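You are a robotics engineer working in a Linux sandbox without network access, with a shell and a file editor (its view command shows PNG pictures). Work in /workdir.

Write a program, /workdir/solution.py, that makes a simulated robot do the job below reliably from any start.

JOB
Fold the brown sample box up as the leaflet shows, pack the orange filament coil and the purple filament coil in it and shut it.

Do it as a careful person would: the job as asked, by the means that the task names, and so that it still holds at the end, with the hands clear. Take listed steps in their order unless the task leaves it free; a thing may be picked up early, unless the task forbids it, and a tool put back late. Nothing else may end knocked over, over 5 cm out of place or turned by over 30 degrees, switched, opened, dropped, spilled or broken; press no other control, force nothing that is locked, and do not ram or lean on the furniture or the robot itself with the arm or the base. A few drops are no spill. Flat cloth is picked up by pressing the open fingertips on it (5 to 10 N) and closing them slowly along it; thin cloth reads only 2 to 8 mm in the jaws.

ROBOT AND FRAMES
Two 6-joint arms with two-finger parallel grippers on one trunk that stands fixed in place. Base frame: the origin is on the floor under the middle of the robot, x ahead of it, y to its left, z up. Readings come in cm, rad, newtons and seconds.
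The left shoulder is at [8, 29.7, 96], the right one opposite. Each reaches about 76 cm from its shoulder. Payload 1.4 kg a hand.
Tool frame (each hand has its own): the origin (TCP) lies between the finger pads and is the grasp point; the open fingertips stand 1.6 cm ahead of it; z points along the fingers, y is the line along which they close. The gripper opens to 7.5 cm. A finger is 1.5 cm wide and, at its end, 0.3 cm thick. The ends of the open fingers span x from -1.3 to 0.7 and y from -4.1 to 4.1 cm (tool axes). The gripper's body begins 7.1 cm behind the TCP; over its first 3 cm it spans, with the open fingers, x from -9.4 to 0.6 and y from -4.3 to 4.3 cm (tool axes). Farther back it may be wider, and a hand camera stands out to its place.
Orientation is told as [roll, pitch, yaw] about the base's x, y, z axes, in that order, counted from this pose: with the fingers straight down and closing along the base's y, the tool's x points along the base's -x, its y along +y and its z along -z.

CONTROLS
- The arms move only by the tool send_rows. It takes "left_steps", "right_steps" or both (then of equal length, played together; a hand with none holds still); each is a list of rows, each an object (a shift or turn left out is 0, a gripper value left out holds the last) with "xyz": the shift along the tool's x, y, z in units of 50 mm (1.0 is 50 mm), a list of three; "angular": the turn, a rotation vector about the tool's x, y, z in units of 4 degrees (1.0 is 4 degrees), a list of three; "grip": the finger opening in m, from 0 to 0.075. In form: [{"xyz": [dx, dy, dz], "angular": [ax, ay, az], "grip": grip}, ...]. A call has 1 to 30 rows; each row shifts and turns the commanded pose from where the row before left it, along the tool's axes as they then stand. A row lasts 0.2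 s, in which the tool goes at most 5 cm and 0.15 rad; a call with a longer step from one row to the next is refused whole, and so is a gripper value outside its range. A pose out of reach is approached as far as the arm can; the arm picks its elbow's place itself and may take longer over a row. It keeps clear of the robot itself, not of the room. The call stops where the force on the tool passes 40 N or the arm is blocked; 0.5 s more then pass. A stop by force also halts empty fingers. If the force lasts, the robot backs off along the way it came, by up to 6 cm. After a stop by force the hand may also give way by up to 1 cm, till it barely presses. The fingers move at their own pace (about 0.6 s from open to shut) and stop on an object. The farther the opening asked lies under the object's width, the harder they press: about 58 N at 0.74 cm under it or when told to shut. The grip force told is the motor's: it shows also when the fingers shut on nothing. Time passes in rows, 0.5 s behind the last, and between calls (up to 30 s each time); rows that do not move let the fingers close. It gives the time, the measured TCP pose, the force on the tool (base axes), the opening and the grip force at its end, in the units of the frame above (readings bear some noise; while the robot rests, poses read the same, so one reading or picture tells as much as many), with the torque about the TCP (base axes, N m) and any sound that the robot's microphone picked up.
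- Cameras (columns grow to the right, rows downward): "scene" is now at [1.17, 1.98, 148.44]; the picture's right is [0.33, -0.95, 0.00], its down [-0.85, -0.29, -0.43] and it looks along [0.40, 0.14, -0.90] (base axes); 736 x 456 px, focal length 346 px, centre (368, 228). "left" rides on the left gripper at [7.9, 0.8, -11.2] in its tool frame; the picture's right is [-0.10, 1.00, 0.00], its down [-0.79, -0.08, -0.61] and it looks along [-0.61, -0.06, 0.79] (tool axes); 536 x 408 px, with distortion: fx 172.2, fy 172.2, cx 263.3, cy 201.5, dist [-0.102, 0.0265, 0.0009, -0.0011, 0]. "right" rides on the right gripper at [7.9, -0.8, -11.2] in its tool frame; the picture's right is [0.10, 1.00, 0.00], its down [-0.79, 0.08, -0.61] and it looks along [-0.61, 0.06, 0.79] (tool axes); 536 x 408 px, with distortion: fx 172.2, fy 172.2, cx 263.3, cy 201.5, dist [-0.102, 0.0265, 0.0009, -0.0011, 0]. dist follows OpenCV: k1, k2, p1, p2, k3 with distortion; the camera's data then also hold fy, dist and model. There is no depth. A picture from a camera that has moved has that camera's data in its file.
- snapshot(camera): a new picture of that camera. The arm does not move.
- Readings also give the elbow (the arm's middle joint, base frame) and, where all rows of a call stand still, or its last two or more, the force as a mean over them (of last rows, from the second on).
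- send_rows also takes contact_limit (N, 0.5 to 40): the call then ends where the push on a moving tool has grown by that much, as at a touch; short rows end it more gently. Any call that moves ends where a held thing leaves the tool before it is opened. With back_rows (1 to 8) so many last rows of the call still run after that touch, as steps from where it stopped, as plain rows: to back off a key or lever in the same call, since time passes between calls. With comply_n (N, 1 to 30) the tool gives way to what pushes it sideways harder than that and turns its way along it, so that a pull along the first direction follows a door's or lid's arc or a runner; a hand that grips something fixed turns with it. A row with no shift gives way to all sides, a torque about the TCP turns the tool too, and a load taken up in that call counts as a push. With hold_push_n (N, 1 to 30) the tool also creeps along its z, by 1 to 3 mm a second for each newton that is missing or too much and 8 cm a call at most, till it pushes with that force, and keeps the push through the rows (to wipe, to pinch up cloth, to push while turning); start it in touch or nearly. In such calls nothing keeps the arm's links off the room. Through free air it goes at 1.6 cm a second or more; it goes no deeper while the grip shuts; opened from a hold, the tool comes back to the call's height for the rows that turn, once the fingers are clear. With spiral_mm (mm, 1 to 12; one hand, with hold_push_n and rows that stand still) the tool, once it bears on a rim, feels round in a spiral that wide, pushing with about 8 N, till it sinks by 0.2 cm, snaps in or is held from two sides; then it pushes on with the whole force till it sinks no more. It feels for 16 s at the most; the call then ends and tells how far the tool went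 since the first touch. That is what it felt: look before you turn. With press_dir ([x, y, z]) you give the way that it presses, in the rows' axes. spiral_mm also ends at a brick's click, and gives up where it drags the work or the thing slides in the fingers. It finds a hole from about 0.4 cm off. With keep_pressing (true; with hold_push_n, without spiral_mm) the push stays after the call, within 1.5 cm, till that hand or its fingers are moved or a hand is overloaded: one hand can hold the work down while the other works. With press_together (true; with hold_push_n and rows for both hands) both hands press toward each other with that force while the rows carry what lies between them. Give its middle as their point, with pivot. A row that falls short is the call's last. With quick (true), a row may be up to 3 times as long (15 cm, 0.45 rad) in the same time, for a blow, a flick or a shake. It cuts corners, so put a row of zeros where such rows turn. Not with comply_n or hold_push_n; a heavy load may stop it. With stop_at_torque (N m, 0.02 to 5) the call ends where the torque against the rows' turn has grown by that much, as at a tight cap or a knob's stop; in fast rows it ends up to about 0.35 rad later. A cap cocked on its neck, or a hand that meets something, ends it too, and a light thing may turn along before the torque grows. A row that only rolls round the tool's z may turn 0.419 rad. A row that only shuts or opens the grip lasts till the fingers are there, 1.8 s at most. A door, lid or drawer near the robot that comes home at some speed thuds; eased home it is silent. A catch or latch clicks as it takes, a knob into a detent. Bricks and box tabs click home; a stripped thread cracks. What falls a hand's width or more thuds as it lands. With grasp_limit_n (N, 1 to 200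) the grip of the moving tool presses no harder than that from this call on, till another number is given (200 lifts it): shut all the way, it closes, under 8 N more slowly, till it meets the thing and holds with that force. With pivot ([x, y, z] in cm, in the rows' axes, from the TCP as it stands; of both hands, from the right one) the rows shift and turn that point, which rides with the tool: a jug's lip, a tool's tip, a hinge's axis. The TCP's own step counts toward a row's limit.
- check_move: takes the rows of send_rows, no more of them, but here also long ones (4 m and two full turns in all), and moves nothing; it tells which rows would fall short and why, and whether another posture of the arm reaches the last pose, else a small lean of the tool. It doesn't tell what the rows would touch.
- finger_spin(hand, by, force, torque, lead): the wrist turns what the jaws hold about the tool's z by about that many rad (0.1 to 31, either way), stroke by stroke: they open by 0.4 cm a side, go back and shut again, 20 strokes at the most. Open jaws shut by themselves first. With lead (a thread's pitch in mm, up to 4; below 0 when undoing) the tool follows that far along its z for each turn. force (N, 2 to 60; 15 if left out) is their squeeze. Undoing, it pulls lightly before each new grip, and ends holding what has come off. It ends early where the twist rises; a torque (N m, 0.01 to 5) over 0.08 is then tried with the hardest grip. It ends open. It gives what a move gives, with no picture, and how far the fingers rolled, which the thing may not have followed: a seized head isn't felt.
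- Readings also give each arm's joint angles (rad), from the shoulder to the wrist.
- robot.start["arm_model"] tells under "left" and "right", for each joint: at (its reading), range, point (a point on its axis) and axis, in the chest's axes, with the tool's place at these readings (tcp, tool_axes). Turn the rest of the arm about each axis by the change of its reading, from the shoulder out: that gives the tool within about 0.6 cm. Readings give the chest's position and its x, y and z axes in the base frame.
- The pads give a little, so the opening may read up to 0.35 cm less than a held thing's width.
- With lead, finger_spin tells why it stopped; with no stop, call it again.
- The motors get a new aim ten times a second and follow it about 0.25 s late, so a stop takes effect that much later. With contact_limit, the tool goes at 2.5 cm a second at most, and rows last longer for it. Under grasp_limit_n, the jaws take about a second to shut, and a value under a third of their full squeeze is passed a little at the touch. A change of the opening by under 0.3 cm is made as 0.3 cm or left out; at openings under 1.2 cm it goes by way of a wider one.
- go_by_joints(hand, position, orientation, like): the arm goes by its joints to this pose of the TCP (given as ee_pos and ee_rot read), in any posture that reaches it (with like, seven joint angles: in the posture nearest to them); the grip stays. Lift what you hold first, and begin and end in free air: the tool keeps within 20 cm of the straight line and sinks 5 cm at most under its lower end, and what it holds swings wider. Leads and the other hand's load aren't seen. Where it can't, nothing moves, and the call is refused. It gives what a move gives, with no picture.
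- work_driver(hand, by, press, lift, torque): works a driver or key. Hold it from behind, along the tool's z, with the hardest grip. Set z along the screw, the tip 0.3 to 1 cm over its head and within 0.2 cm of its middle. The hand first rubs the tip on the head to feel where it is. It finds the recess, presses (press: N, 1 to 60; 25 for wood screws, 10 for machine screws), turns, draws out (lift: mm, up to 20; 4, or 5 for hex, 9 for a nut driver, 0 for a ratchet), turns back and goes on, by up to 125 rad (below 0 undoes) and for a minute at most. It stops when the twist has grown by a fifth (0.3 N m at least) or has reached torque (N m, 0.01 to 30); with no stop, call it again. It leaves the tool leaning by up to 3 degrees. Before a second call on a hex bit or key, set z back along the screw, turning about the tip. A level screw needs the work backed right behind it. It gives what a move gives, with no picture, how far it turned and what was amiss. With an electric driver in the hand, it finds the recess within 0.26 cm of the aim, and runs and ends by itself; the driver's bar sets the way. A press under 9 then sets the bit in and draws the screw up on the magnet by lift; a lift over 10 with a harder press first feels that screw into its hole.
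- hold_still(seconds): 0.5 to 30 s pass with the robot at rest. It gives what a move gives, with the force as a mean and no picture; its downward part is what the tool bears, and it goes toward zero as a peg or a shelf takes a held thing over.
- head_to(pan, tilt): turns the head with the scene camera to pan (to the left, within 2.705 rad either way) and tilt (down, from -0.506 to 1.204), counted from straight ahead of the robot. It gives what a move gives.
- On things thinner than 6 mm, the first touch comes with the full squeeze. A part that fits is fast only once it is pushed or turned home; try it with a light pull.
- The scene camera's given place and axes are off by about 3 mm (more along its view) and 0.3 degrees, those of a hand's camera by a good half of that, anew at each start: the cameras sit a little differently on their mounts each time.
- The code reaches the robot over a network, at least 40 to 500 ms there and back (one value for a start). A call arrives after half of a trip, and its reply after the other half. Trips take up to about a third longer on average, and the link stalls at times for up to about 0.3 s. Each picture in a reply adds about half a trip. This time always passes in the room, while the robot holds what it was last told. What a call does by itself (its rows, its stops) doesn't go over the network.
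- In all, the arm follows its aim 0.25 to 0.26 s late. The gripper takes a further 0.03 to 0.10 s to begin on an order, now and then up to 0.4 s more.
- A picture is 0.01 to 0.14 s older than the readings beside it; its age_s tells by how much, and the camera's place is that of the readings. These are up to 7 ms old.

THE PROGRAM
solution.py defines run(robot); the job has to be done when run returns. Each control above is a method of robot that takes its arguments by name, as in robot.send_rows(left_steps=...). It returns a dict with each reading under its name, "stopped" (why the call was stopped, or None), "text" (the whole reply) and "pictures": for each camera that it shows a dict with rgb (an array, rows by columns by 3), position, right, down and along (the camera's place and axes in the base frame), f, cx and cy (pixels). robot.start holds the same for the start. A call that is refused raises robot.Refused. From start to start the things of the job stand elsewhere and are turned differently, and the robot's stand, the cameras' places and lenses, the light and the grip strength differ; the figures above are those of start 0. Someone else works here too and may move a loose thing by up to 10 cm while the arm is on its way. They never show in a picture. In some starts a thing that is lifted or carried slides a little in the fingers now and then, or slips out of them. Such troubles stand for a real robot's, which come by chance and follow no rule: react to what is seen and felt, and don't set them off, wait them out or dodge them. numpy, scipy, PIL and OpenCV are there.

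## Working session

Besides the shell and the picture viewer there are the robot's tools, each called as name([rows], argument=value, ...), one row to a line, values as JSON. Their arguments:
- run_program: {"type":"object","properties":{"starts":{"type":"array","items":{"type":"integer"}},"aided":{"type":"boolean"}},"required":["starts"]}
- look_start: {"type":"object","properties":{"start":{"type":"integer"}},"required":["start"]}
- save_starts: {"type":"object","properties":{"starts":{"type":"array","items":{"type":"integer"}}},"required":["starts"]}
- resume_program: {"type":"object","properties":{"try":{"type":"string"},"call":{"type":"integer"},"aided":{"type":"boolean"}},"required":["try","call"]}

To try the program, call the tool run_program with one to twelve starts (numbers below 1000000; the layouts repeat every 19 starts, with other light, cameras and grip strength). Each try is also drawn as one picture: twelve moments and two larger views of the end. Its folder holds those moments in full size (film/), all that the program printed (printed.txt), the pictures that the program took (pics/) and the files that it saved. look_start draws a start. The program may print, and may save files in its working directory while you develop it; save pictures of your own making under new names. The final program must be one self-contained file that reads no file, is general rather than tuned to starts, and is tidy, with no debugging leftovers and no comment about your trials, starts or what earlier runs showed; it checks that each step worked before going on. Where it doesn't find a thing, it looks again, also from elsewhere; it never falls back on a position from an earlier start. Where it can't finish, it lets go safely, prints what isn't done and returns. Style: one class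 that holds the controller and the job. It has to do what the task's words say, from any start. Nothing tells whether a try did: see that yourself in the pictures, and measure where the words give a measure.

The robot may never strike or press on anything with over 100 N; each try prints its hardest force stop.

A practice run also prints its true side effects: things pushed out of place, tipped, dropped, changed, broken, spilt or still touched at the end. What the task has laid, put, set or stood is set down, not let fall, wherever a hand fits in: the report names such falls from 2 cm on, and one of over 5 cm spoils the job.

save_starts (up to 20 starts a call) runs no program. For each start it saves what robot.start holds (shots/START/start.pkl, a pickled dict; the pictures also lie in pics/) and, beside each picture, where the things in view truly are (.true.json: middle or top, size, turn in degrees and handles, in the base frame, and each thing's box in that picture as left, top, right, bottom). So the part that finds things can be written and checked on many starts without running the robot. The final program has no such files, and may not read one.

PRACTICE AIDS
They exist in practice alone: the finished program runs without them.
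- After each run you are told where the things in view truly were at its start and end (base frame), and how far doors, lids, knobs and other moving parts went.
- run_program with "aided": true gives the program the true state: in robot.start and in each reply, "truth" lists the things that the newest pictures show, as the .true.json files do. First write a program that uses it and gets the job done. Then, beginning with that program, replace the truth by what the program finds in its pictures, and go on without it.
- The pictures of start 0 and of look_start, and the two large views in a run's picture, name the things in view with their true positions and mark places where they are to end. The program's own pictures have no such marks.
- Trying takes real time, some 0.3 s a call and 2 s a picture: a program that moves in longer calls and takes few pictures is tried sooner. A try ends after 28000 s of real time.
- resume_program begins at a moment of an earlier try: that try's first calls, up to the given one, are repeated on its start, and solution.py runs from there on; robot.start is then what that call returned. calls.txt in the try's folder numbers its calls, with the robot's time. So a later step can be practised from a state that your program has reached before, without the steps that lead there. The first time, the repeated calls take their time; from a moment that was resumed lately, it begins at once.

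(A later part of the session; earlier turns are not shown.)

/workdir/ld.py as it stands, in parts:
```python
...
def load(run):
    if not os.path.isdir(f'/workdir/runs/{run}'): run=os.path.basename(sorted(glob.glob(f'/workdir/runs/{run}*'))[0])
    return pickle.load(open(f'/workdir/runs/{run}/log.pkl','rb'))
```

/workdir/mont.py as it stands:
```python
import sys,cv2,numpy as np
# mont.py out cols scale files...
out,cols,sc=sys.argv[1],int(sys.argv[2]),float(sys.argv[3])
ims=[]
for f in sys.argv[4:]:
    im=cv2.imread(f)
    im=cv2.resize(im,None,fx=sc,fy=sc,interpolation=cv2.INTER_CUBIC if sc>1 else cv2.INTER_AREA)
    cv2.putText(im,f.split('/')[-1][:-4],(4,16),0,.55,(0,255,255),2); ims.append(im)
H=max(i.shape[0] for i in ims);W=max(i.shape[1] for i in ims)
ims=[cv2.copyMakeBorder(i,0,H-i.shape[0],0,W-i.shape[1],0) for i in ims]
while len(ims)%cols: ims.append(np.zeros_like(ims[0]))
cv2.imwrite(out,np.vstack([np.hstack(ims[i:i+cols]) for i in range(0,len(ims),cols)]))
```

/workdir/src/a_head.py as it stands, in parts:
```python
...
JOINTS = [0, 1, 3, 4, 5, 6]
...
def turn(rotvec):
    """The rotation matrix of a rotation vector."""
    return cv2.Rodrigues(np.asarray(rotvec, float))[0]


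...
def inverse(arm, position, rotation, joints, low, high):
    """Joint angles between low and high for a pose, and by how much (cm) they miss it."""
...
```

```bash
cd /workdir && python3 tr.py 069_start223 181 184 | cut -c1-420; grep -n "^#18[0-3]" -A2 runs/069_start223/trace.txt | cut -c1-600; sed -n 1,117p src/dev.py
```

```text
#181 R(9.0,-12.0,9.1) d(-0.3,0.1,0.5) F(-10,-5,-1) g3.5
#182 see r 0.56 err(0.0,0.1,0.9)
#183 R(8.2,-12.2,4.0) d(0.9,0.3,1.5) F(0,0,1) g0.0
HALT 183 fold_last_ear twist_ear check_grasp : the jaws do not hold what they should
#184 L(-0.1,11.0,15.6) d(-0.1,-0.3,0.1) F(1,-2,-1) g0.0
182:#180 t=371 L(0,11.0,0.3) d(-0.7,0,-0.5) F(3,0,17) g0.0 inner=38 Sn=81 EnF=78? EnB=82 Sf=78 EfB=82 | box(40.0,6.7,0.2)
183:#181 t=376 R(9.0,-12.0,9.1) d(-0.3,0.1,0.5) F(-10,-5,-1) g3.5 inner=38 Sn=81 EnF=78? EnB=82 Sf=78 EfB=82 | box(40.0,6.7,0.2)
184:#182 see right share 0.56 (3) est inner=42 Sn=80 EnF=78 EnB=82 Sf=78 EfB=82 (40.0,6.8,1.1) TRUE inner=38 Sn=81 EnF=78? EnB=82 Sf=78 EfB=82 | box(40.0,6.7,0.2)
185:#183 t=379 R(8.2,-12.2,4.0) d(0.9,0.3,1.5) F(0,0,1) g0.0 inner=38 Sn=81 EnF=78? EnB=82 Sf=78 EfB=82 | box(40.0,6.7,0.2)
186-HALT 183 fold_last_ear twist_ear check_grasp : the jaws do not hold what they should
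187-#184 t=382 L(-0.1,11.0,15.6) d(-0.1,-0.3,0.1) F(1,-2,-1) g0.0 inner=38 Sn=81 EnF=78 EnB=82 Sf=78 EfB=82 | box(40.0,6.8,0.2)


# ================= development harness =================
import pickle, time, sys, os, traceback
np.set_printoptions(precision=2, suppress=True, linewidth=220)
TN={'front wall':'front','wall top':'top','inner wall':'inner','back wall':'back','lid':'lid','lid flap':'flap','left side':('side',-1),'right side':('side',1),'left lid wing':('wing',-1),'right lid wing':('wing',1),'left back ear':('ear',-1,1),'right back ear':('ear',1,1),'left front ear':('ear',-1,-1),'right front ear':('ear',1,-1)}
def short(n):
    if isinstance(n,str): return n
    return {'side':'S','wing':'W','ear':'E'}[n[0]]+'nf'[n[1]>0]+('FB'[n[2]>0] if len(n)>2 else '')
def vec(v,n=1): return '('+','.join('0' if abs(x)<.5*10.**-n else f'{x:.{n}f}' for x in v)+')'
def true_box(truth):
    now={t['name']:t for t in truth}
    if 'brown sample box' not in now: return None
    b=now['brown sample box']; c=np.array(b['centre']); num=0
    for nm,p in(('lid',None),('front wall',(0,-8.15)),('back wall',(0,8.15)),('left side',(-7.65,0)),('right side',(7.65,0))):
        t=now.get('brown sample box '+nm)
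        if t and p: d=np.array(t['pivot'])-c; num+=complex(d[0],d[1])*complex(p[0],-p[1])
    yaw=np.degrees(np.angle(num)) if abs(num)>100 else b['yaw']
    return np.array([c[0],c[1],yaw]),b['tilt'],c[2]
RESUME=None
START=int((re.findall(r'start(\d+)',os.getcwd()) or [0])[-1])
class Spy:
    def __init__(s,robot,dev): s._r=robot; s._d=dev; s.start=robot.start; s.Refused=robot.Refused
    def __getattr__(s,name):
        def call(**kw):
            d=s._d
            if name=='snapshot': d.mark()
            r=getattr(s._r,name)(**kw); d.got(name,kw,r); return r
        return call
class Dev(BoxPacker):
    verbose=True; use_truth=False; KEEP=('clicks','wary','table','near_x','far_x','front_place','lid_place','coils','meant','is_shut')
    def __init__(s,robot):
        s.log=[]; s.T={}; s.tb=None; s.n=0; s.out=open('trace.txt','w',buffering=1); s.fits=[]; s.seen_now=set()
        spy=Spy(robot,s)
        if RESUME:
            log=pickle.load(open(f'/workdir/runs/{RESUME[0]}/log.pkl','rb')); spy.start={**log[0]['reply'],**robot.start}; spy.start['chest position']=log[0]['reply']['chest position']
        BoxPacker.__init__(s,spy); s.got('start',{},spy.start); s.n=0
        if RESUME: s.restore(log,RESUME[1]); s.p('RESUMED',RESUME,'ee diff',[vec(np.subtract(robot.start[h+'_ee_pos'],s.now[h+'_ee_pos']),2) for h in HANDS if h+'_ee_pos' in robot.start]); s.got('start',{},robot.start)
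    def mark(s): pass
    def got(s,name,kw,r):
        if name not in('snapshot','check_move','start'): s.n+=1
        elif name=='snapshot': s.n+=1
        s.log.append(dict(call=name,n=s.n,kw=kw,reply=r,state=s.state.copy(),cov=s.cov.copy(),aim=dict(s.aim),sent=dict(s.sent),lead=dict(s.lead),grip=dict(s.grip),push=dict(s.push),bias=dict(s.bias),extra={k:pickle.loads(pickle.dumps(getattr(s,k))) for k in getattr(s,'KEEP',()) if hasattr(s,k)}))
        if 'truth' in r:
            s.seen_now=set()
            for t in r['truth']:
                k=TN.get(t['name'][17:],t['name']); s.T[k]=t; s.seen_now.add(k)
            s.tb=true_box(r['truth']) or s.tb
        for l in r.get('text','').split('\n'):
            if l and not l.startswith(('left_','right_','left joints','right joints','clock','chest','head','taken','stops so far')): s.p('   TEXT',l.replace('out of reach, approached as far as the arm can','OOR').replace('the commanded pose is now the measured one','CMD=MEAS')[:260])
    def p(s,*a): print(*a,file=s.out)
    def truth_text(s):
        if s.tb is None: return ''
        return ' '.join(f"{short(k)}={s.T[k]['now']:.0f}{'' if k in s.seen_now else '?'}" for k in NAMES if k in s.T and abs(s.T[k]['now'])>2.5)+f" | box{vec(s.tb[0])}"+(f" tilt{s.tb[1]}" if s.tb[1] else '')
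    def play(s,plans,**kw):
        miss=max(r.miss for rows in plans.values() for r in rows)
        try: BoxPacker.play(s,plans,**kw); ok=None
        except Halted as e: ok=e
        t=f"#{s.n} t={s.now['clock']:.0f} "
        for h in plans:
            p,R=s.aimed(h); F=np.array(s.now[h+'_contact_force'])@yawed(s.state[2]); a=plans[h][-1].contact[1]; q=s.local(p+R@[0,a,TIP])
            t+=f"{h[0].upper()}{vec(q)} d{vec(s.tip(h,a)-q)} F{vec(F,0)} g{s.now[h+'_finger_gap']:.1f} "
        s.p(t+(f'MISS {miss:.1f} ' if miss>.3 else '')+s.truth_text())
        if ok: raise ok
    def fit(s,name,cam,*a):
        s.drawn=None; f=BoxPacker.fit(s,name,cam,*a); s.fits.append((f.share,name,s.drawn)); return f
    def adopt(s,fits):
        ok=BoxPacker.adopt(s,fits); sh,name,drawn=max(s.fits,key=lambda f:f[0]); s.fits=[]
        s.p(f"#{s.n} see {name} share {max(f.share for f in fits):.2f} ({len(fits)}) est",' '.join(f"{short(k)}={a:.0f}" for k,a in zip(NAMES,s.state[FOLDS]) if abs(a)>1.5),vec(s.state[:3]),'TRUE',s.truth_text())
        if drawn is not None: cv2.imwrite(f'fit_{s.n:03d}_{name}.jpg',draw_fit(drawn),[1,92])
        return ok
    def take_truth(s,folds=True):
        s.state[BOX]=s.tb[0]; s.cov[BOX,:]=0; s.cov[:,BOX]=0; s.cov[BOX,BOX]=np.diag([.05,.05,.3])**2
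        for k in NAMES:
            if folds and k in s.seen_now: s.expect(k,s.T[k]['now'],.5)
    def achieve(s,aim,done,step,*a,**k):
        def traced():
            try: step()
            except Halted as e:
                fr=[f.name for f in traceback.extract_tb(e.__traceback__) if f.name not in('traced','<lambda>','play','move')]
                s.p(f'HALT {s.n}',' '.join(fr),':',str(e)[:70]); raise
        try: BoxPacker.achieve(s,aim,done,traced,*a,**k)
        except Stuck as e: s.p(f'STUCK {s.n} {e}'); raise
        s.p(f"DONE {s.n} t={s.now['clock']:.0f}",aim[:32],'|',s.truth_text())
    def check_coil(s,c,base):
        BoxPacker.check_coil(s,c,base); s.coil_text(c)
    def take_coil(s,c):
        try: return BoxPacker.take_coil(s,c)
        finally: s.coil_text(c)
    def find_coils(s,*cs):
        BoxPacker.find_coils(s,*cs)
        for c in cs: s.coil_text(c)
    def coil_text(s,c):
        t=s.T.get(c+' filament coil'); s.p(f'#{s.n} coil',c,vec(s.coils[c]),'true',t and (t['centre'],t['tilt']))
    def tips(s,tag,hand='left'):
        g=s.now[hand+'_finger_gap']; sh=0; s.p('     ',tag,vec(s.tip(hand,-g/2)-sh),vec(s.tip(hand,g/2)-sh),'grip',s.now[hand+'_grip_force'],'T',vec(np.array(s.now[hand+'_wrist_torque'])@yawed(s.state[2]),2))
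    def restore(s,log,n):
        i=max(i for i,e in enumerate(log) if e['n']==n); e=log[min(i+1,len(log)-1)]
        s.arms=log[0]['arms']; s.state,s.cov=e['state'],e['cov']; e=log[i]; s.aim,s.sent,s.lead,s.grip,s.push,s.bias=e['aim'],e['sent'],e['lead'],e['grip'],e['push'],e['bias']
        for k,v in e['extra'].items(): setattr(s,k,v)
        for e in log[:i+1]:
            if 'clock' in e['reply']: s.now=e['reply']
            for t in e['reply'].get('truth',[]): s.T[TN.get(t['name'][17:],t['name'])]=t
        s.unsure={h:False for h in HANDS}; s.n=n; s.log=[dict(e,reply={**e['reply'],'pictures':{}}) for e in log[:i+1]]; s.tb=true_box(list(s.T.values()))
    def save(s):
        s.log[0]['arms']=s.arms; pickle.dump(s.log,open('log.pkl','wb'))
def draw_fit(fit,sc=1.5):
    cam,state,e,off,w=fit
    im=cv2.resize(cam.rgb[...,::-1],None,fx=sc,fy=sc,interpolation=cv2.INTER_CUBIC)
    for p,n,o,k in zip(e.pixel,e.normal,off,w):
        cv2.circle(im,tuple(((p+.5)*sc).astype(int).tolist()),1,(0,255,0) if k>.4 else (0,0,255),-1)
    return im
def run(robot):
    d=Dev(robot)
    try: experiment(d); d.p('END',d.n,d.now['clock'])
    except Exception: d.p(traceback.format_exc()); print('EXCEPTION')
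    finally: d.save()
```

```bash
cd /workdir && for r in runs/06[89]_start*; do n=$(grep -n "DONE.*the last ear" $r/trace.txt | head -1 | cut -d: -f1); m=$(grep -n "DONE.*the ears do not" $r/trace.txt | head -1 | cut -d: -f1); echo "== $r"; sed -n "${m},\$p" $r/trace.txt | grep "^#" | grep " R(" | head -3 | cut -c1-100; sed -n "${m},\$p" $r/trace.txt | grep "^#" | head -1 | grep -o "| box.*"; done
```

```text
== runs/068_start1
#150 t=327 R(8.4,-12.1,9.1) d(-0.3,-0.2,0.2) F(-7,-4,-1) g3.5 inner=43 Sn=84 EnF=77? EnB=82 Sf=82 Ef
#152 t=330 R(7.9,-12.2,4.0) d(0.3,0.1,0.3) F(1,0,8) g0.2 inner=43 Sn=84 EnF=77? EnB=82 Sf=84 EfF=-3 
#153 t=336 R(6.2,-3.6,3.8) d(-1.0,0.3,0.8) F(-8,-5,2) g0.2 MISS 0.9 inner=43? Sn=84 EnF=77 EnB=82 Sf
| box(37.5,8.7,-0.2)
== runs/068_start11
#145 t=363 R(8.4,-12.1,9.2) d(-0.4,0,0.3) F(-8,-4,1) g3.4 inner=39 Sn=84 EnF=78? EnB=83 Sf=82 EfB=83
#147 t=366 R(8.0,-12.2,4.0) d(0,0.2,0.3) F(-1,-1,6) g0.2 inner=39 Sn=84 EnF=78? EnB=83 Sf=86 EfF=-4 
#148 t=373 R(5.6,-4.0,4.1) d(-0.3,0.3,0.4) F(-6,-7,0) g0.2 inner=39? Sn=84 EnF=78 EnB=83 Sf=88 EfF=1
| box(37.8,8.3,0.2)
== runs/068_start12
#143 t=315 R(8.4,-12.1,9.1) d(-0.5,0,0.3) F(-7,-5,-1) g3.5 inner=32 Sn=84 EnF=77? EnB=82 Sf=81 EfB=8
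#145 t=318 R(7.9,-12.2,4.0) d(0,0.2,0.2) F(-3,-2,5) g0.2 inner=32 Sn=84 EnF=77 EnB=82 Sf=85 EfB=82 |
#146 t=324 R(5.7,-4.0,4.2) d(0.7,1.4,1.8) F(-5,-5,2) g0.2 inner=32? Sn=84 EnF=77 EnB=82 Sf=86 EfF=14
| box(37.4,8.6,0.2)
== runs/068_start14
== runs/068_start16
#162 t=347 R(8.3,-12.1,9.2) d(-0.5,-0.2,0.1) F(-9,-4,0) g3.5 inner=38 Sn=85 EnF=78? EnB=82 Sf=82 EfB
#164 t=351 R(7.9,-12.2,4.0) d(-0.3,-0.1,0.2) F(-1,-1,8) g0.2 inner=38 Sn=85 EnF=78 EnB=82 Sf=85 EfB=
#165 t=356 R(5.7,-4.0,4.2) d(0.3,1.1,1.4) F(-6,-5,3) g0.2 inner=38? Sn=85 EnF=78 EnB=82 Sf=86 EfF=14
| box(37.8,8.4,0.7)
== runs/068_start18
#144 t=312 R(8.5,-12.0,9.1) d(-0.3,-0.1,0.3) F(-8,-6,0) g3.5 inner=39 Sn=82 EnF=78? EnB=82 Sf=81 EfB
#146 t=316 R(8.0,-12.2,4.0) d(-0.1,0,0.2) F(-2,-2,4) g0.2 inner=39 Sn=82 EnF=78 EnB=82 Sf=85 EfB=82 
#147 t=322 R(5.6,-4.1,4.1) d(-0.6,0.6,0.4) F(-4,-3,1) g0.2 MISS 0.4 inner=39? Sn=82 EnF=78 EnB=82 Sf
| box(37.7,8.5,0.2)
== runs/068_start2
#136 t=358 R(8.3,-12.1,9.2) d(-0.4,0,0) F(-8,-5,-0) g3.5 inner=40 Sn=85 EnF=79? EnB=84 Sf=82 EfB=84 
#138 t=362 R(8.0,-12.2,4.0) d(0.2,0.1,0.1) F(0,-1,8) g0.2 inner=40 Sn=85 EnF=79 EnB=84 Sf=86 EfB=84 
#139 t=369 R(5.7,-4.0,4.1) d(-0.3,0.7,0.3) F(-7,-8,-1) g0.2 inner=40? Sn=85 EnF=79 EnB=84 Sf=88 EfF=
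| box(37.5,8.7,1.1)
== runs/068_start3
#159 t=371 R(8.2,-12.1,9.2) d(-0.4,-0.2,0.2) F(-9,-3,-1) g3.5 inner=40 Sn=84 EnF=78? EnB=83 Sf=82 Ef
#161 t=375 R(7.9,-12.2,4.0) d(-0.1,0.1,0.1) F(0,0,5) g0.2 inner=40 Sn=84 EnF=78? EnB=83 Sf=85 EfB=82
#162 t=380 R(5.6,-4.0,4.1) d(-0.6,0.5,0.4) F(-7,-5,0) g0.2 inner=40? Sn=84 EnF=78 EnB=83 Sf=87 EfF=1
| box(37.5,8.4,0.2)
== runs/068_start6
#176 t=358 R(8.4,-12.0,9.2) d(-0.4,-0.2,0.1) F(-10,-5,-0) g3.5 inner=38 Sn=81 EnF=77? EnB=82 Sf=81 E
#178 t=366 R(7.9,-12.2,4.0) d(0.6,0.1,0.3) F(0,-1,5) g0.3 inner=38 Sn=81 EnF=77? EnB=82 Sf=78 EfF=-4
#179 t=371 R(5.6,-4.1,4.1) d(-0.3,0.4,0.6) F(-5,-5,1) g0.2 MISS 0.4 inner=38? Sn=81 EnF=77 EnB=82 Sf
| box(38.1,8.2,-0.2)
== runs/068_start7
#149 t=346 R(8.3,-12.1,9.1) d(0,0,0.2) F(-8,-4,0) g3.5 inner=41 Sn=82 EnF=78? EnB=82 Sf=81 EfB=82 | 
#151 t=350 R(7.9,-12.2,4.0) d(0.1,0.1,0) F(-2,-1,6) g0.2 inner=41 Sn=82 EnF=78? EnB=82 Sf=86 EfB=82 
#152 t=356 R(5.7,-4.0,4.2) d(0,0.5,0.4) F(-7,-7,0) g0.2 inner=41? Sn=82 EnF=78 EnB=82 Sf=87 EfF=148 
| box(37.5,8.6,0.4)
== runs/069_start223
#181 t=376 R(9.0,-12.0,9.1) d(-0.3,0.1,0.5) F(-10,-5,-1) g3.5 inner=38 Sn=81 EnF=78? EnB=82 Sf=78 Ef
#183 t=379 R(8.2,-12.2,4.0) d(0.9,0.3,1.5) F(0,0,1) g0.0 inner=38 Sn=81 EnF=78? EnB=82 Sf=78 EfB=82 
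#185 t=385 R(8.0,-12.3,15.3) d(-0.9,-0.8,-1.2) F(3,1,-1) g0.0 MISS 1.1 inner=38 Sn=81 EnF=78 EnB=82 
| box(40.1,6.7,0)
== runs/069_start241
#192 t=483 R(8.2,-12.1,9.2) d(-0.5,0,0.2) F(-10,-5,-0) g3.5 inner=39 Sn=82 EnF=79? EnB=84 Sf=82 EfB=
#194 t=488 R(7.9,-12.2,4.0) d(0.2,0.1,0.2) F(3,2,8) g0.2 inner=39 Sn=82 EnF=79? EnB=84 Sf=86 EfB=84 
#195 t=494 R(5.6,-4.0,4.1) d(-0.1,0.7,0.8) F(-5,-4,2) g0.2 inner=39? Sn=82 EnF=79 EnB=84 Sf=87 EfF=1
| box(39.8,6.5,1.8)
== runs/069_start262
#170 t=358 R(8.5,-12.1,9.1) d(-0.2,0,0.3) F(-10,-3,-1) g3.5 inner=38 Sn=80 EnF=78? EnB=82 Sf=81 EfB=
#172 t=361 R(8.1,-12.2,4.0) d(0.1,0,0.2) F(-6,-2,6) g0.2 inner=38 Sn=80 EnF=78? EnB=82 Sf=85 EfF=-4 
#173 t=367 R(5.6,-4.1,4.1) d(-0.2,0.5,0.5) F(-1,2,2) g0.2 MISS 0.5 inner=38? Sn=80 EnF=78 EnB=82 Sf=
| box(41.7,5.9,0.2)
== runs/069_start269
#161 t=385 R(8.1,-12.1,9.2) d(-0.4,-0.1,0) F(-8,-4,0) g3.5 inner=40 Sn=85 EnF=79? EnB=83 Sf=83 EfB=8
#163 t=389 R(7.8,-12.2,4.0) d(0,0.2,0) F(-2,-2,6) g0.2 inner=40 Sn=85 EnF=79 EnB=83 Sf=87 EfB=83 | b
#164 t=395 R(5.6,-4.0,4.1) d(-0.4,0.4,0.3) F(-6,-6,0) g0.2 inner=40? Sn=85 EnF=79 EnB=83 Sf=88 EfF=1
| box(37.3,8.5,0)
== runs/069_start293
#163 t=343 R(8.7,-12.1,9.1) d(-0.3,0.2,0.2) F(-8,-3,0) g3.5 inner=39 Sn=81 EnF=78? EnB=82 Sf=80 EfB=
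#165 t=346 R(8.1,-12.2,4.0) d(0.1,0.3,0.1) F(1,0,6) g0.2 inner=39 Sn=81 EnF=78? EnB=82 Sf=83 EfB=82 
#166 t=352 R(5.8,-4.0,4.2) d(2.0,2.7,2.1) F(-13,-11,6) g0.2 inner=39? Sn=81 EnF=78 EnB=82 Sf=86 EfF=
| box(38.1,7.9,1.1)
== runs/069_start314
#169 t=342 R(8.4,-12.1,9.1) d(-0.4,0,0.2) F(-9,-4,-1) g3.5 inner=38 Sn=81 EnF=78? EnB=82 Sf=82 EfB=8
#171 t=345 R(7.9,-12.2,4.0) d(0.1,0.2,0.3) F(1,0,8) g0.2 inner=38 Sn=81 EnF=78? EnB=82 Sf=85 EfF=-3 
#172 t=351 R(5.7,-4.0,4.2) d(-0.4,0.5,0.5) F(-6,-5,1) g0.2 inner=38? Sn=81 EnF=78 EnB=82 Sf=86 EfF=1
| box(38.0,7.5,1.1)
== runs/069_start323
#162 t=372 R(8.3,-12.0,9.2) d(-0.4,0.1,0.1) F(-8,-3,0) g3.5 inner=33 Sn=85 EnF=78? EnB=83 Sf=82 EfB=
#164 t=375 R(7.9,-12.2,4.0) d(0,0.2,0.1) F(2,0,7) g0.2 inner=33 Sn=85 EnF=78 EnB=83 Sf=86 EfB=82 | b
#165 t=381 R(5.6,-4.1,4.1) d(0,0.3,0.3) F(7,9,4) g0.2 MISS 0.5 inner=33? Sn=85 EnF=78 EnB=83 Sf=88 E
| box(37.0,8.2,0)
== runs/069_start346
#186 t=398 R(8.3,-12.1,9.2) d(-0.4,-0.2,0.2) F(-8,-5,-0) g3.5 inner=39 Sn=83 EnF=78? EnB=82 Sf=82 Ef
#188 t=407 R(7.9,-12.2,4.0) d(0.2,0,-0.3) F(0,0,4) g0.3 inner=39 Sn=83 EnF=78? EnB=82 Sf=83 EfF=-4 E
#189 t=413 R(5.6,-4.0,4.1) d(-0.5,0.6,0) F(-8,-6,0) g0.2 inner=39? Sn=83 EnF=78 EnB=82 Sf=86 EfF=148
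| box(37.1,8.0,0.7)
== runs/069_start370
#174 t=391 R(8.4,-12.0,9.1) d(-0.4,-0.1,0.2) F(-9,-5,-1) g3.5 inner=39 Sn=82 EnF=79? EnB=83 Sf=81 Ef
#176 t=395 R(8.0,-12.2,4.0) d(-0.1,0,0.3) F(1,0,8) g0.2 inner=39 Sn=82 EnF=79? EnB=83 Sf=84 EfF=-4 E
#177 t=401 R(5.6,-4.1,4.1) d(-0.8,-0.2,0) F(-5,-5,-0) g0.2 MISS 0.6 inner=39? Sn=82 EnF=79 EnB=83 Sf
| box(37.9,7.9,-0.4)
== runs/069_start385
#151 t=309 R(8.6,-12.1,9.1) d(-0.3,-0.1,0.2) F(-8,-4,-1) g3.5 inner=38 Sn=79 EnF=78? EnB=82 Sf=81 Ef
#153 t=317 R(8.0,-12.2,4.0) d(0.6,0,0.1) F(0,0,5) g0.4 inner=38 Sn=79 EnF=78? EnB=82 Sf=80 EfF=-4 Ef
#154 t=323 R(5.7,-4.0,4.2) d(-0.3,0.5,0.3) F(-6,-5,1) g0.2 inner=38? Sn=79 EnF=78 EnB=82 Sf=85 EfF=1
| box(36.8,8.4,2.2)sed: -e expression #1, char 1: unknown command: ','
sed: -e expression #1, char 1: unknown command: ','
```

```bash
cd /workdir && cat ld.py; python3 - <<'E'
from ld import *
log=load('069_start223')
for e in log:
    if e['n'] in (176,181,183,185) and e['call']=='send_rows':
        r=e['reply']; print(e['n'],e['call'],r['right_joint angles'],'aim',e['aim']['right'],'ee',r['right_ee_pos'],r['right_ee_rot'],'sent',e['sent']['right'][0], r['right_contact_force'],r['right_wrist_torque'])
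        print(r['text'][:300])
print(log[0]['arms']['right'].limits)
E
```

```text
exec(''.join(open('/workdir/src/'+f).read() for f in sorted(__import__('os').listdir('/workdir/src')) if f.endswith('.py')))
import glob
def load(run):
    if not os.path.isdir(f'/workdir/runs/{run}'): run=os.path.basename(sorted(glob.glob(f'/workdir/runs/{run}*'))[0])
    return pickle.load(open(f'/workdir/runs/{run}/log.pkl','rb'))
176 send_rows [0.019, 0.623, 0.0, 1.745, 0.501, 0.716, 0.274] aim [0.02 0.62 1.75 0.5  0.71 0.28] ee [45.13, -15.88, 86.17] [0.885, -0.063, -0.159] sent [ 45.32 -15.86  87.6 ] [-0.1, 1.5, -2.2] [-0.15, -0.05, -0.08]
clock: 364.9
left_ee_pos: [38.97, 29.83, 87.63]
left_ee_rot: [0.005, -0.056, 0.03]
left_contact_force: [1.3, 0.6, -2.3]
left_wrist_torque: [0.07, -0.08, 0.07]
left_finger_gap: 0.0
left_grip_force: 34.5
left_joint angles: [0.003, 0.398, 0.0, 1.754, 0.934, 1.578, 0.033]
left_elbow: [18.28, 29.92, 120.
181 send_rows [0.447, 1.127, 0.0, 0.597, 1.456, 1.183, -1.117] aim [ 0.45  1.14  0.59  1.45  1.19 -1.13] ee [48.29, -6.86, 85.31] [0.213, -0.328, 1.52] sent [48.   -7.16 84.28] [-9.5, -4.6, -0.6] [0.05, -0.03, -0.04]
clock: 375.6
left_ee_pos: [39.18, 17.97, 75.8]
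left_ee_rot: [-0.506, -0.291, 0.131]
left_contact_force: [1.7, -2.8, 16.5]
left_wrist_torque: [-0.27, 0.07, 0.03]
left_finger_gap: 0.0
left_grip_force: 35.2
left_joint angles: [0.126, 0.532, 0.0, 2.26, -0.063, 1.154, 0.269]
left_elbow: [21.3, 28.1, 118.
183 send_rows [0.449, 1.134, 0.0, 0.747, 1.264, 1.208, -1.143] aim [ 0.45  1.17  0.74  1.28  1.19 -1.14] ee [49.35, -6.74, 80.98] [0.161, -0.326, 1.564] sent [49.05 -6.72 79.93] [0.5, -0.4, 1.4] [0.05, 0.05, -0.01]
clock: 379.2
left_ee_pos: [39.15, 17.98, 75.79]
left_ee_rot: [-0.504, -0.291, 0.129]
left_contact_force: [2.0, -1.7, 17.6]
left_mean force: [2.16, -1.41, 17.29]
left_wrist_torque: [-0.31, 0.04, 0.05]
left_finger_gap: 0.0
left_grip_force: 34.7
left_joint angles: [0.126, 0.532, 0.0, 2.258, -0.061, 1.1
185 send_rows [0.445, 0.998, 0.0, 0.663, 1.491, 1.208, -1.108] aim [ 0.45  1.    0.62  1.49  1.2  -1.12] ee [47.4, -7.83, 89.7] [0.178, -0.318, 1.522] sent [47.23 -7.49 91.35] [3.2, 0.9, -1.3] [0.08, -0.07, 0.02]
clock: 385.1
left_ee_pos: [39.17, 17.67, 91.82]
left_ee_rot: [-0.524, -0.288, 0.146]
left_contact_force: [-0.9, -0.3, -2.9]
left_wrist_torque: [0.06, -0.09, 0.01]
left_finger_gap: 0.0
left_grip_force: 35.3
left_joint angles: [0.127, 0.136, 0.0, 2.019, 0.565, 1.141, 0.288]
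left_elbow: [11.49, 29.3, 1
[[-2.58  3.02]
 [-1.54  2.06]
 [ 0.03  3.05]
 [-1.54  1.54]
 [ 0.03  3.11]
 [-2.06  2.06]]
```

```bash
cd /workdir && ls runs/069_start223 | head -80 | tr '\n' ' '; python3 mont.py v/a.png 2 0.9 runs/069_start223/fit_182_right.jpg runs/069_start385/fit_152_right.jpg; python3 tr.py 069_start223 186 225 t | cut -c1-200
```

```text
calls.txt film film.png fit_005_scene.jpg fit_007_left.jpg fit_008_right.jpg fit_010_left.jpg fit_011_right.jpg fit_030_left.jpg fit_031_right.jpg fit_035_left.jpg fit_039_left.jpg fit_043_left.jpg fit_049_left.jpg fit_055_left.jpg fit_057_left.jpg fit_060_left.jpg fit_061_right.jpg fit_065_left.jpg fit_069_left.jpg fit_075_left.jpg fit_079_left.jpg fit_085_left.jpg fit_087_left.jpg fit_091_right.jpg fit_100_left.jpg fit_102_left.jpg fit_103_right.jpg fit_107_left.jpg fit_111_left.jpg fit_115_left.jpg fit_121_left.jpg fit_127_left.jpg fit_133_left.jpg fit_135_left.jpg fit_139_right.jpg fit_147_left.jpg fit_153_right.jpg fit_157_left.jpg fit_161_left.jpg fit_163_left.jpg fit_167_left.jpg fit_169_left.jpg fit_173_left.jpg fit_178_left.jpg fit_182_right.jpg fit_187_scene.jpg fit_189_left.jpg fit_193_right.jpg fit_198_scene.jpg fit_200_left.jpg fit_204_right.jpg fit_209_scene.jpg fit_211_left.jpg fit_215_right.jpg fit_220_scene.jpg log.pkl pics printed.txt solution.py trace.txt #186 L(-12.2,39.4,20.0) d(0.3,0.3,0.9) F(3,3,2) g0.0 R(-13.9,-46.5,20.0) d(0.1,-0.1,0.3) F(3,0,3) g0.0
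#187 see s 0.81 err(-0.5,0.2,-0.3) EfF:44/0
#188 L(-0.1,12.6,10.0) d(0,-0.1,-0.1) F(0,0,3) g0.0
#189 see l 0.74 err(-0.5,0.1,0.0) EfF:44/0
#190 L(0,11.0,0.3) d(-0.2,0,-0.1) F(1,0,6) g0.0
#191 L(0,11.0,0.3) d(-0.5,0.2,-0.5) F(1,-2,17) g0.0
#192 R(5.7,-11.0,9.4) d(-0.2,0.5,0) F(-7,-4,0) g3.5
#193 see r 0.58 err(-0.3,0.1,0.4) EfF:35/0
#194 R(5.1,-11.0,4.4) d(0,0.6,0.2) F(0,0,2) g0.0
HALT 194 fold_last_ear twist_ear check_grasp : the jaws do not hold what they should
#195 L(-0.1,11.0,15.6) d(0,-0.3,0) F(0,-1,-4) g0.0
#196 R(5.1,-11.0,15.5) d(-0.4,0.1,-0.7) F(0,0,-3) g0.0
#197 L(-12.3,39.2,20.0) d(0.3,0.2,0.9) F(4,2,1) g0.0 R(-13.0,-46.8,20.0) d(0.3,-0.2,0.4) F(3,-2,2) g0.0
#198 see s 0.81 err(-0.4,0.2,0.1) EfF:43/0
#199 L(-0.1,12.6,10.0) d(0.1,-0.1,-0.1) F(1,0,3) g0.0
#200 see l 0.75 err(-0.4,0.2,0.2) EfF:42/0
#201 L(0,11.0,0.3) d(-0.1,0.1,-0.1) F(2,1,6) g0.0
#202 L(0,11.0,0.3) d(-0.5,0.2,-0.5) F(1,-1,17) g0.0
#203 R(5.8,-11.1,9.4) d(-0.2,0.4,-0.1) F(-8,-2,-1) g3.5
#204 see r 0.58 err(-0.3,0.1,0.3) EfF:34/0
#205 R(5.2,-11.1,4.4) d(0.1,0.6,0.1) F(-1,-1,2) g0.0
HALT 205 fold_last_ear twist_ear check_grasp : the jaws do not hold what they should
#206 L(-0.1,11.0,15.6) d(0,-0.2,0) F(0,0,-3) g0.0
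#207 R(5.2,-11.1,15.5) d(-0.2,0.2,-0.9) F(0,0,-2) g0.0
#208 L(-12.3,39.2,20.0) d(0.3,0.2,0.9) F(4,1,1) g0.0 R(-13.0,-46.8,20.0) d(0.2,-0.2,0.3) F(3,-1,2) g0.0
#209 see s 0.81 err(-0.4,0.2,0.2) EfF:43/0
#210 L(-0.1,12.6,10.0) d(0,0,-0.3) F(0,0,3) g0.0
#211 see l 0.76 err(-0.4,0.2,0.2) EfF:42/0
#212 L(0,11.0,0.3) d(-0.2,0,-0.1) F(2,-1,6) g0.0
#213 L(0,11.0,0.3) d(-0.4,0.2,-0.4) F(2,-2,18) g0.0
#214 R(5.8,-11.1,9.4) d(0.1,0.6,0) F(-7,-4,-2) g3.5
#215 see r 0.58 err(-0.2,0.1,0.3) EfF:33/0
#216 R(5.2,-11.1,4.4) d(0.1,0.6,0.1) F(1,1,2) g0.0
HALT 216 fold_last_ear twist_ear check_grasp : the jaws do not hold what they should
#217 L(0,11.0,15.6) d(0,-0.2,-0.1) F(0,0,-3) g0.0
#218 R(5.2,-11.1,15.5) d(-0.4,0.1,-0.9) F(0,-1,-3) g0.0
#219 L(-12.3,39.2,20.0) d(0.4,0.2,0.8) F(4,2,2) g0.0 R(-12.9,-46.8,20.0) d(0.3,-0.2,0.2) F(3,0,3) g0.0
#220 see s 0.80 err(-0.3,0.2,0.2) EfF:44/0
STUCK 220 the last ear does not stay in
#221 L(-12.5,39.1,20.0) d(0.2,0.2,0.7) F(3,2,1) g0.0 R(-12.8,-46.9,20.0) d(0.3,-0.2,0.2) F(5,0,2) g0.0
END 221 467.3
```

View /workdir/v/a.png

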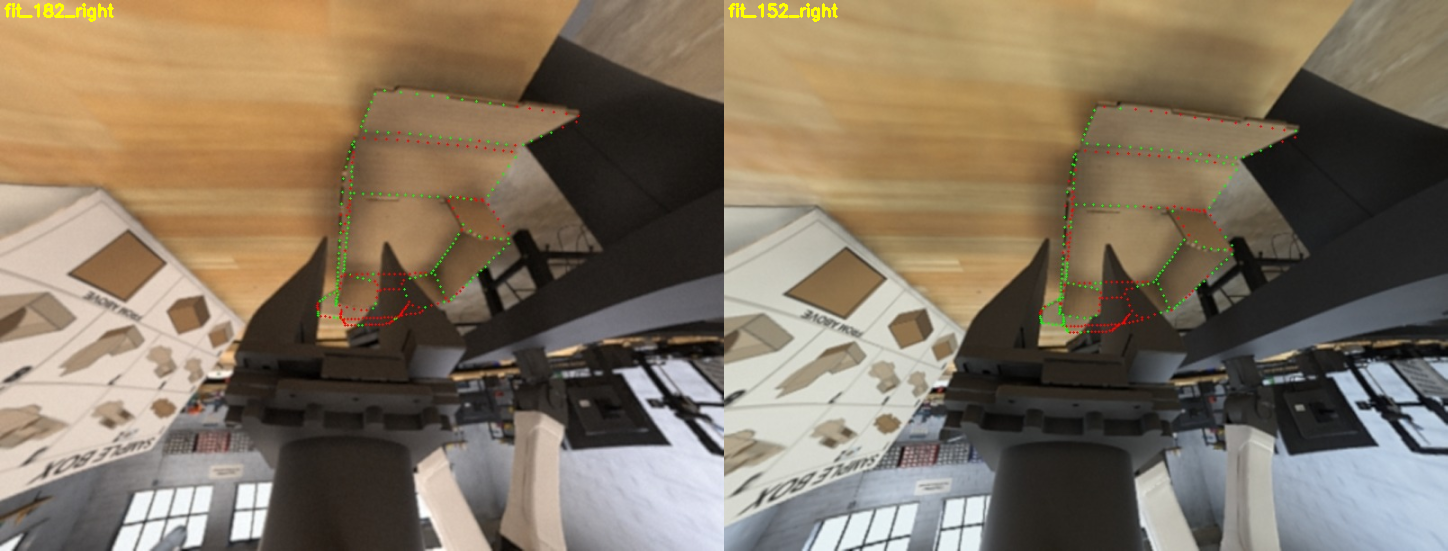

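```bash
cd /workdir && for r in 241 314; do n=$(grep -n "HALT.*raise_back" runs/069_start$r/trace.txt | head -1 | cut -d: -f1); sed -n "$((n-7)),$((n+5))p" runs/069_start$r/trace.txt | sed 's/ front=[^|]*back=/ back=/; s/ Sn=[^|(]*//g' | cut -c1-220; done; echo; python3 tr.py 069_start293 268 284 | cut -c1-260; sed -n 270,282p runs/069_start293/calls.txt | cut -c1-200; grep -n "JOINT_FRICTION\|JOINT_STIFF\|MOST_\|^def lid_face" -A0 src/a_head.py; grep -n "def lid_face" -A8 src/a_head.py
```

```text
#369 see left share 0.74 (1) est front=90 top=84 inner=94 flap=73(41.4,6.4,0.4) TRUE front=90 top=90 inner=90 flap=72| box(41.7,6.5,0.7)
#370 t=956 L(0,30.2,3.0) d(0.4,0,0.1) F(-1,2,4) g0.2 front=90 top=90 inner=90 flap=73| box(41.7,6.5,0.7)
#371 t=961 L(0,16.2,21.1) d(0.3,0,-0.1) F(-2,5,-3) g0.2 back=53 lid=13 flap=63| box(41.6,6.5,1.1)
#372 t=965 L(0,26.5,21.7) d(-0.2,0.4,-0.1) F(0,-1,-2) g4.5 back=14 lid=13? flap=70| box(41.6,6.5,1.3)
#373 see left share 0.76 (1) est back=14 lid=13? flap=70| box(41.6,6.5,1.3)
   TEXT stopped in row 15 (left hand): the force on the tool passed its limit at 40 N (the readings are from after the stop); CMD=MEAS
#374 t=970 L(-0.6,32.1,0.8) d(0,0,0) F(-4,-3,2) g0.0 back=14 flap=70| box(41.6,6.6,1.3)
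HALT 374 raise_back : stopped in row 15 (left hand): the force on the tool passed its limit 
#375 t=973 L(-0.6,32.0,16.0) d(-0.4,-0.3,-0.2) F(-1,-2,-4) g0.0 back=14 flap=70| box(41.6,6.6,1.3)
#377 t=978 R(1.0,1.9,15.6) d(-0.4,0,-0.7) F(1,-1,-3) g0.0 back=14? flap=70| box(41.6,6.6,1.2)
#379 t=984 L(-14.4,39.3,20.0) d(0.2,0.1,0.1) F(5,3,3) g0.0 R(-14.7,-46.4,20.0) d(-0.4,0.3,-0.1) F(4,0,2) g0.0 back=14 flap=70| box(41.6,6.6,1.4)
#380 see scene share 0.88 (5) est back=14 flap=70| box(41.6,6.6,1.4)
#381 t=989 L(0,31.0,14.1) d(0.1,0.1,-0.2) F(-6,-2,-0) g4.5 back=14 flap=70| box(41.6,6.6,1.3)
#342 see left share 0.76 (1) est front=90 top=84 inner=94 flap=72(37.9,6.5,-0.1) TRUE front=90 top=85 inner=94 flap=70| box(38.5,6.1,-0.2)
#343 t=724 L(0,30.2,3.0) d(0.1,-0.1,-0.1) F(0,2,4) g0.2 front=90 top=85 inner=94 flap=71| box(38.5,6.1,-0.2)
#344 t=729 L(0,16.2,21.2) d(0.1,0,-0.2) F(-3,6,-2) g0.2 back=53 lid=12 flap=62| box(38.5,6.1,0)
#345 t=733 L(0,26.5,21.7) d(0,0.5,0.2) F(1,-1,-2) g4.5 back=13 flap=68| box(38.4,6.1,0.4)
#346 see left share 0.75 (1) est back=13 flap=68| box(38.4,6.1,0.4)
   TEXT stopped in row 14 (left hand): the force on the tool passed its limit at 40 N (the readings are from after the stop); CMD=MEAS
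#347 t=737 L(-0.4,32.5,0.9) d(0,0,0) F(-2,-4,3) g0.0 back=13 flap=68| box(38.4,6.1,0.4)
HALT 347 raise_back : stopped in row 14 (left hand): the force on the tool passed its limit 
#348 t=740 L(-0.4,32.5,16.0) d(-0.1,0.2,-0.4) F(1,-1,-2) g0.0 back=13 flap=68| box(38.4,6.1,0.5)
#350 t=744 R(1.0,2.0,15.6) d(-0.3,-0.1,-0.8) F(-1,-1,-3) g0.0 back=13 flap=68| box(38.3,6.1,0)
#352 t=749 L(-11.2,39.1,20.0) d(0.3,0.1,0.1) F(3,1,3) g0.0 R(-10.6,-46.6,20.0) d(-0.5,0.1,0) F(4,-2,3) g0.0 back=13 flap=68| box(38.3,6.1,0)
#353 see scene share 0.86 (5) est back=13 flap=68| box(38.3,6.1,0)
#354 t=752 L(0,31.0,14.2) d(0.1,0.1,-0.3) F(-4,-2,-1) g4.5 back=13 flap=68| box(38.3,6.1,0)

#268 see l 0.56 err(-1.1,0.3,0.6) top:84/90 Wf:22/28
#269 L(7.0,23.0,3.4) d(0,-0.1,0.4) F(6,-1,5) g0.2 Wf=89 box(40.4,10.3,0.2)
#270 L(7.2,23.0,3.4) d(-1.2,0.1,0.4) F(-8,1,2) g0.2  box(41.0,10.3,0)
#271 L(5.0,23.0,2.5) d(-0.1,0.1,0.1) F(-1,1,10) g0.2 Wf=131 box(43.5,10.2,1.0)
#273 L(3.7,23.0,6.3) d(-0.4,0.2,-0.4) F(0,1,-3) g7.5 Wf=73 box(44.2,9.8,0.5)
#274 see l 0.63 err(-0.8,0.3,0.1) top:84/90
#275 L(3.3,23.0,0.8) d(-0.9,-0.2,-0.6) F(0,0,18) g2.5 Wf=157 box(43.8,9.6,2.4)
TEXT stopped (left hand): the force on the tool passed its limit at 40 N (the readings are from after the stop); CMD=MEAS
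#277 L(2.0,23.0,6.5) d(5.2,0.8,7.6) F(0,1,-2) g7.5 Wf=82 box(44.1,9.8,0)
#278 see l 0.62 err(-1.0,0.2,0.1) top:84/90
#280 L(2.7,23.0,0.6) d(3.0,-0.5,2.0) F(-5,-1,2) g2.6 Wf=86 box(41.7,9.2,20.1)
#282 L(1.4,23.0,6.5) d(5.1,1.0,7.3) F(-1,1,-2) g7.5
#283 see l 0.31 err(1.4,0.8,-19.7) top:84/90 Wf:96/86
#284 see l 0.32 err(1.4,0.8,-19.7) top:84/90 Wf:106/86
HALT 284 crease review look : the box is not where it was
270 588.0 s send_rows
271 590.7 s send_rows
272 593.3 s hold_still
273 596.7 s send_rows
274 596.8 s snapshot
275 603.6 s send_rows
276 604.6 s hold_still
277 607.4 s send_rows
278 607.5 s snapshot
279 614.9 s send_rows
280 615.9 s send_rows
281 618.5 s hold_still
282 621.3 s send_rows
157:JOINT_FRICTION = np.array([0.006, 0.020, 0.016, 0.032, 0.016, 0.019])  # rad that a joint trails its command
158:JOINT_STIFFNESS = np.array([8000, 8000, 8000, 760, 760, 760])  # N cm per rad
159:MOST_LEAD = 13  # a command farther than this from the tool counts as a blocked arm
160:MOST_MISSED = 4  # a move that falls short of its poses by more than this in all is halted
--
406:def lid_face(back, lid, radius, flap=None):
406:def lid_face(back, lid, radius, flap=None):
407-    """A place (v, w) just outside the lid or, if its fold is given, the flap."""
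408-    point, angle = [8.15, CARD / 2] + polar(5.82, back), back + lid
409-    if flap is not None:
410-        point, angle = point + polar(15.32, angle), angle + flap
411-    return point + polar(radius, angle) + polar(CARD / 2 + 0.3, angle - 90)
412-
413-
414-class Halted(Exception):
```

```bash
cd /workdir && python3 - <<'E'
import glob,re
for d in sorted(glob.glob('runs/06[89]_start*')):
    L=open(d+'/trace.txt').read().split('\n')
    idx=[i for i,l in enumerate(L) if 'DONE' in l and ("('wing'" in l or 'panel does not' in l)]
    k=[i for i,l in enumerate(L) if re.search(r'see left.*TRUE.* back=(\d+)',l)]
    if not k: continue
    i=k[0]; l=L[i]; est,tr=l.split('TRUE')
    f=lambda t:' '.join(re.findall(r'(?:back|lid)=-?\d+',t))
    nxt=[x for x in L[i+1:i+3] if x.startswith('#')][0]
    print(d[5:],'est',f(est),'| true',f(tr),'|',nxt[:60])
E
```

```text
068_start1 est back=12 | true back=13 lid=12 | #308 t=684 L(0,27.0,0.7) d(-0.5,-0.1,-0.3) F(3,4,-3) g0.0 fr
068_start11 est back=13 | true back=14 lid=12 | #302 t=754 L(0,26.9,1.1) d(-0.4,-0.2,-0.5) F(3,4,-4) g0.0 fr
068_start12 est back=12 | true back=13 | #298 t=665 L(0,27.0,0.9) d(-0.6,-0.3,-0.2) F(3,3,-4) g0.0 fr
068_start16 est back=12 | true back=13 lid=12 | #326 t=719 L(0,27.0,0.8) d(-0.5,-0.2,-0.3) F(3,4,-2) g0.0 fr
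068_start18 est back=12 | true back=14 lid=12 | #306 t=684 L(0,26.9,0.9) d(-0.7,-0.2,-0.4) F(4,3,-3) g0.0 fr
068_start2 est back=12 | true back=13 lid=12 | #282 t=758 L(0,27.0,0.8) d(-0.5,-0.2,-0.3) F(3,5,-2) g0.0 fr
068_start3 est back=13 | true back=14 | #320 t=764 L(0,26.9,1.1) d(-0.5,-0.2,-0.3) F(3,4,-2) g0.0 fr
068_start6 est back=12 | true back=13 lid=13 | #342 t=718 L(0,26.9,1.0) d(-0.7,-0.2,-0.4) F(4,4,-4) g0.0 fr
068_start7 est back=13 | true back=14 lid=12 | #308 t=720 L(0,26.9,1.1) d(-0.4,0,-0.4) F(4,3,-3) g0.0 front
069_start241 est back=12 | true back=14 lid=13 | #374 t=970 L(-0.6,32.1,0.8) d(0,0,0) F(-4,-3,2) g0.0 front=9
069_start262 est back=13 | true back=14 lid=12 | #346 t=743 L(0,26.9,1.1) d(-0.5,-0.3,-0.3) F(4,3,-4) g0.0 fr
069_start269 est back=13 | true back=14 lid=12 | #325 t=808 L(0,26.9,1.1) d(-0.6,-0.2,-0.4) F(4,3,-4) g0.0 fr
069_start314 est back=12 | true back=13 | #347 t=737 L(-0.4,32.5,0.9) d(0,0,0) F(-2,-4,3) g0.0 front=9
069_start323 est back=12 | true back=13 lid=12 | #339 t=780 L(0,27.0,0.8) d(-0.4,-0.1,-0.4) F(3,4,-4) g0.0 fr
069_start346 est back=13 | true back=14 lid=12 | #362 t=793 L(0,26.9,1.1) d(-0.5,-0.2,-0.5) F(3,3,-3) g0.0 fr
069_start370 est back=13 | true back=14 lid=12 | #329 t=775 L(0,26.9,1.1) d(-0.4,-0.5,-0.5) F(3,3,-4) g0.0 fr
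069_start385 est back=12 | true back=12 lid=12 | #308 t=669 L(0,27.0,0.6) d(-0.5,-0.1,-0.3) F(3,4,-3) g0.0 fr
```

```bash
cd /workdir && python3 - <<'E'
from ld import *
log=load('069_start223'); arm=log[0]['arms']['right']
for n in (183,):
    i=[k for k,e in enumerate(log) if e['n']==n][0]; e=log[i]; p,R=log[i-1]['sent']['right']; q=log[i-1]['aim']['right']
    print('start aim',q,'lead',log[i-1]['lead']['right'])
    for row in e['kw']['right_steps']:
        p=p+R@np.array(row['xyz'])*5; R=R@turn(np.radians(np.array(row['angular'])*4))
        q,m=inverse(arm,p,R,q,arm.limits[:,0],arm.limits[:,1]); print(np.round(q,3),round(m,2),row['grip'])
    print('aim',np.round(e['aim']['right'],3),'lead',e['lead']['right'],'meas',np.array(e['reply']['right_joint angles'])[JOINTS])
E
```

```text
start aim [ 0.45  1.14  0.59  1.45  1.19 -1.13] lead [ 1.  1. -1.  1.  1. -1.]
[ 0.45  1.18  0.62  1.39  1.21 -1.16] 0.0 0.035
[ 0.45  1.2   0.63  1.37  1.21 -1.16] 0.0 0.035
[ 0.45  1.17  0.68  1.33  1.21 -1.16] 0.0 0.035
[ 0.45  1.16  0.72  1.29  1.21 -1.16] 0.0 0.035
[ 0.45  1.15  0.76  1.25  1.21 -1.15] 0.0 0.035
[ 0.45  1.15  0.76  1.25  1.21 -1.15] 0.0 0.019
[ 0.45  1.15  0.76  1.25  1.21 -1.15] 0.0 0.0029999999999999983
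[ 0.45  1.15  0.76  1.25  1.21 -1.15] 0.0 0.0
aim [ 0.45  1.17  0.74  1.28  1.19 -1.14] lead [ 1.   -0.79  1.   -1.    1.   -0.66] meas [ 0.45  1.13  0.75  1.26  1.21 -1.14]
```

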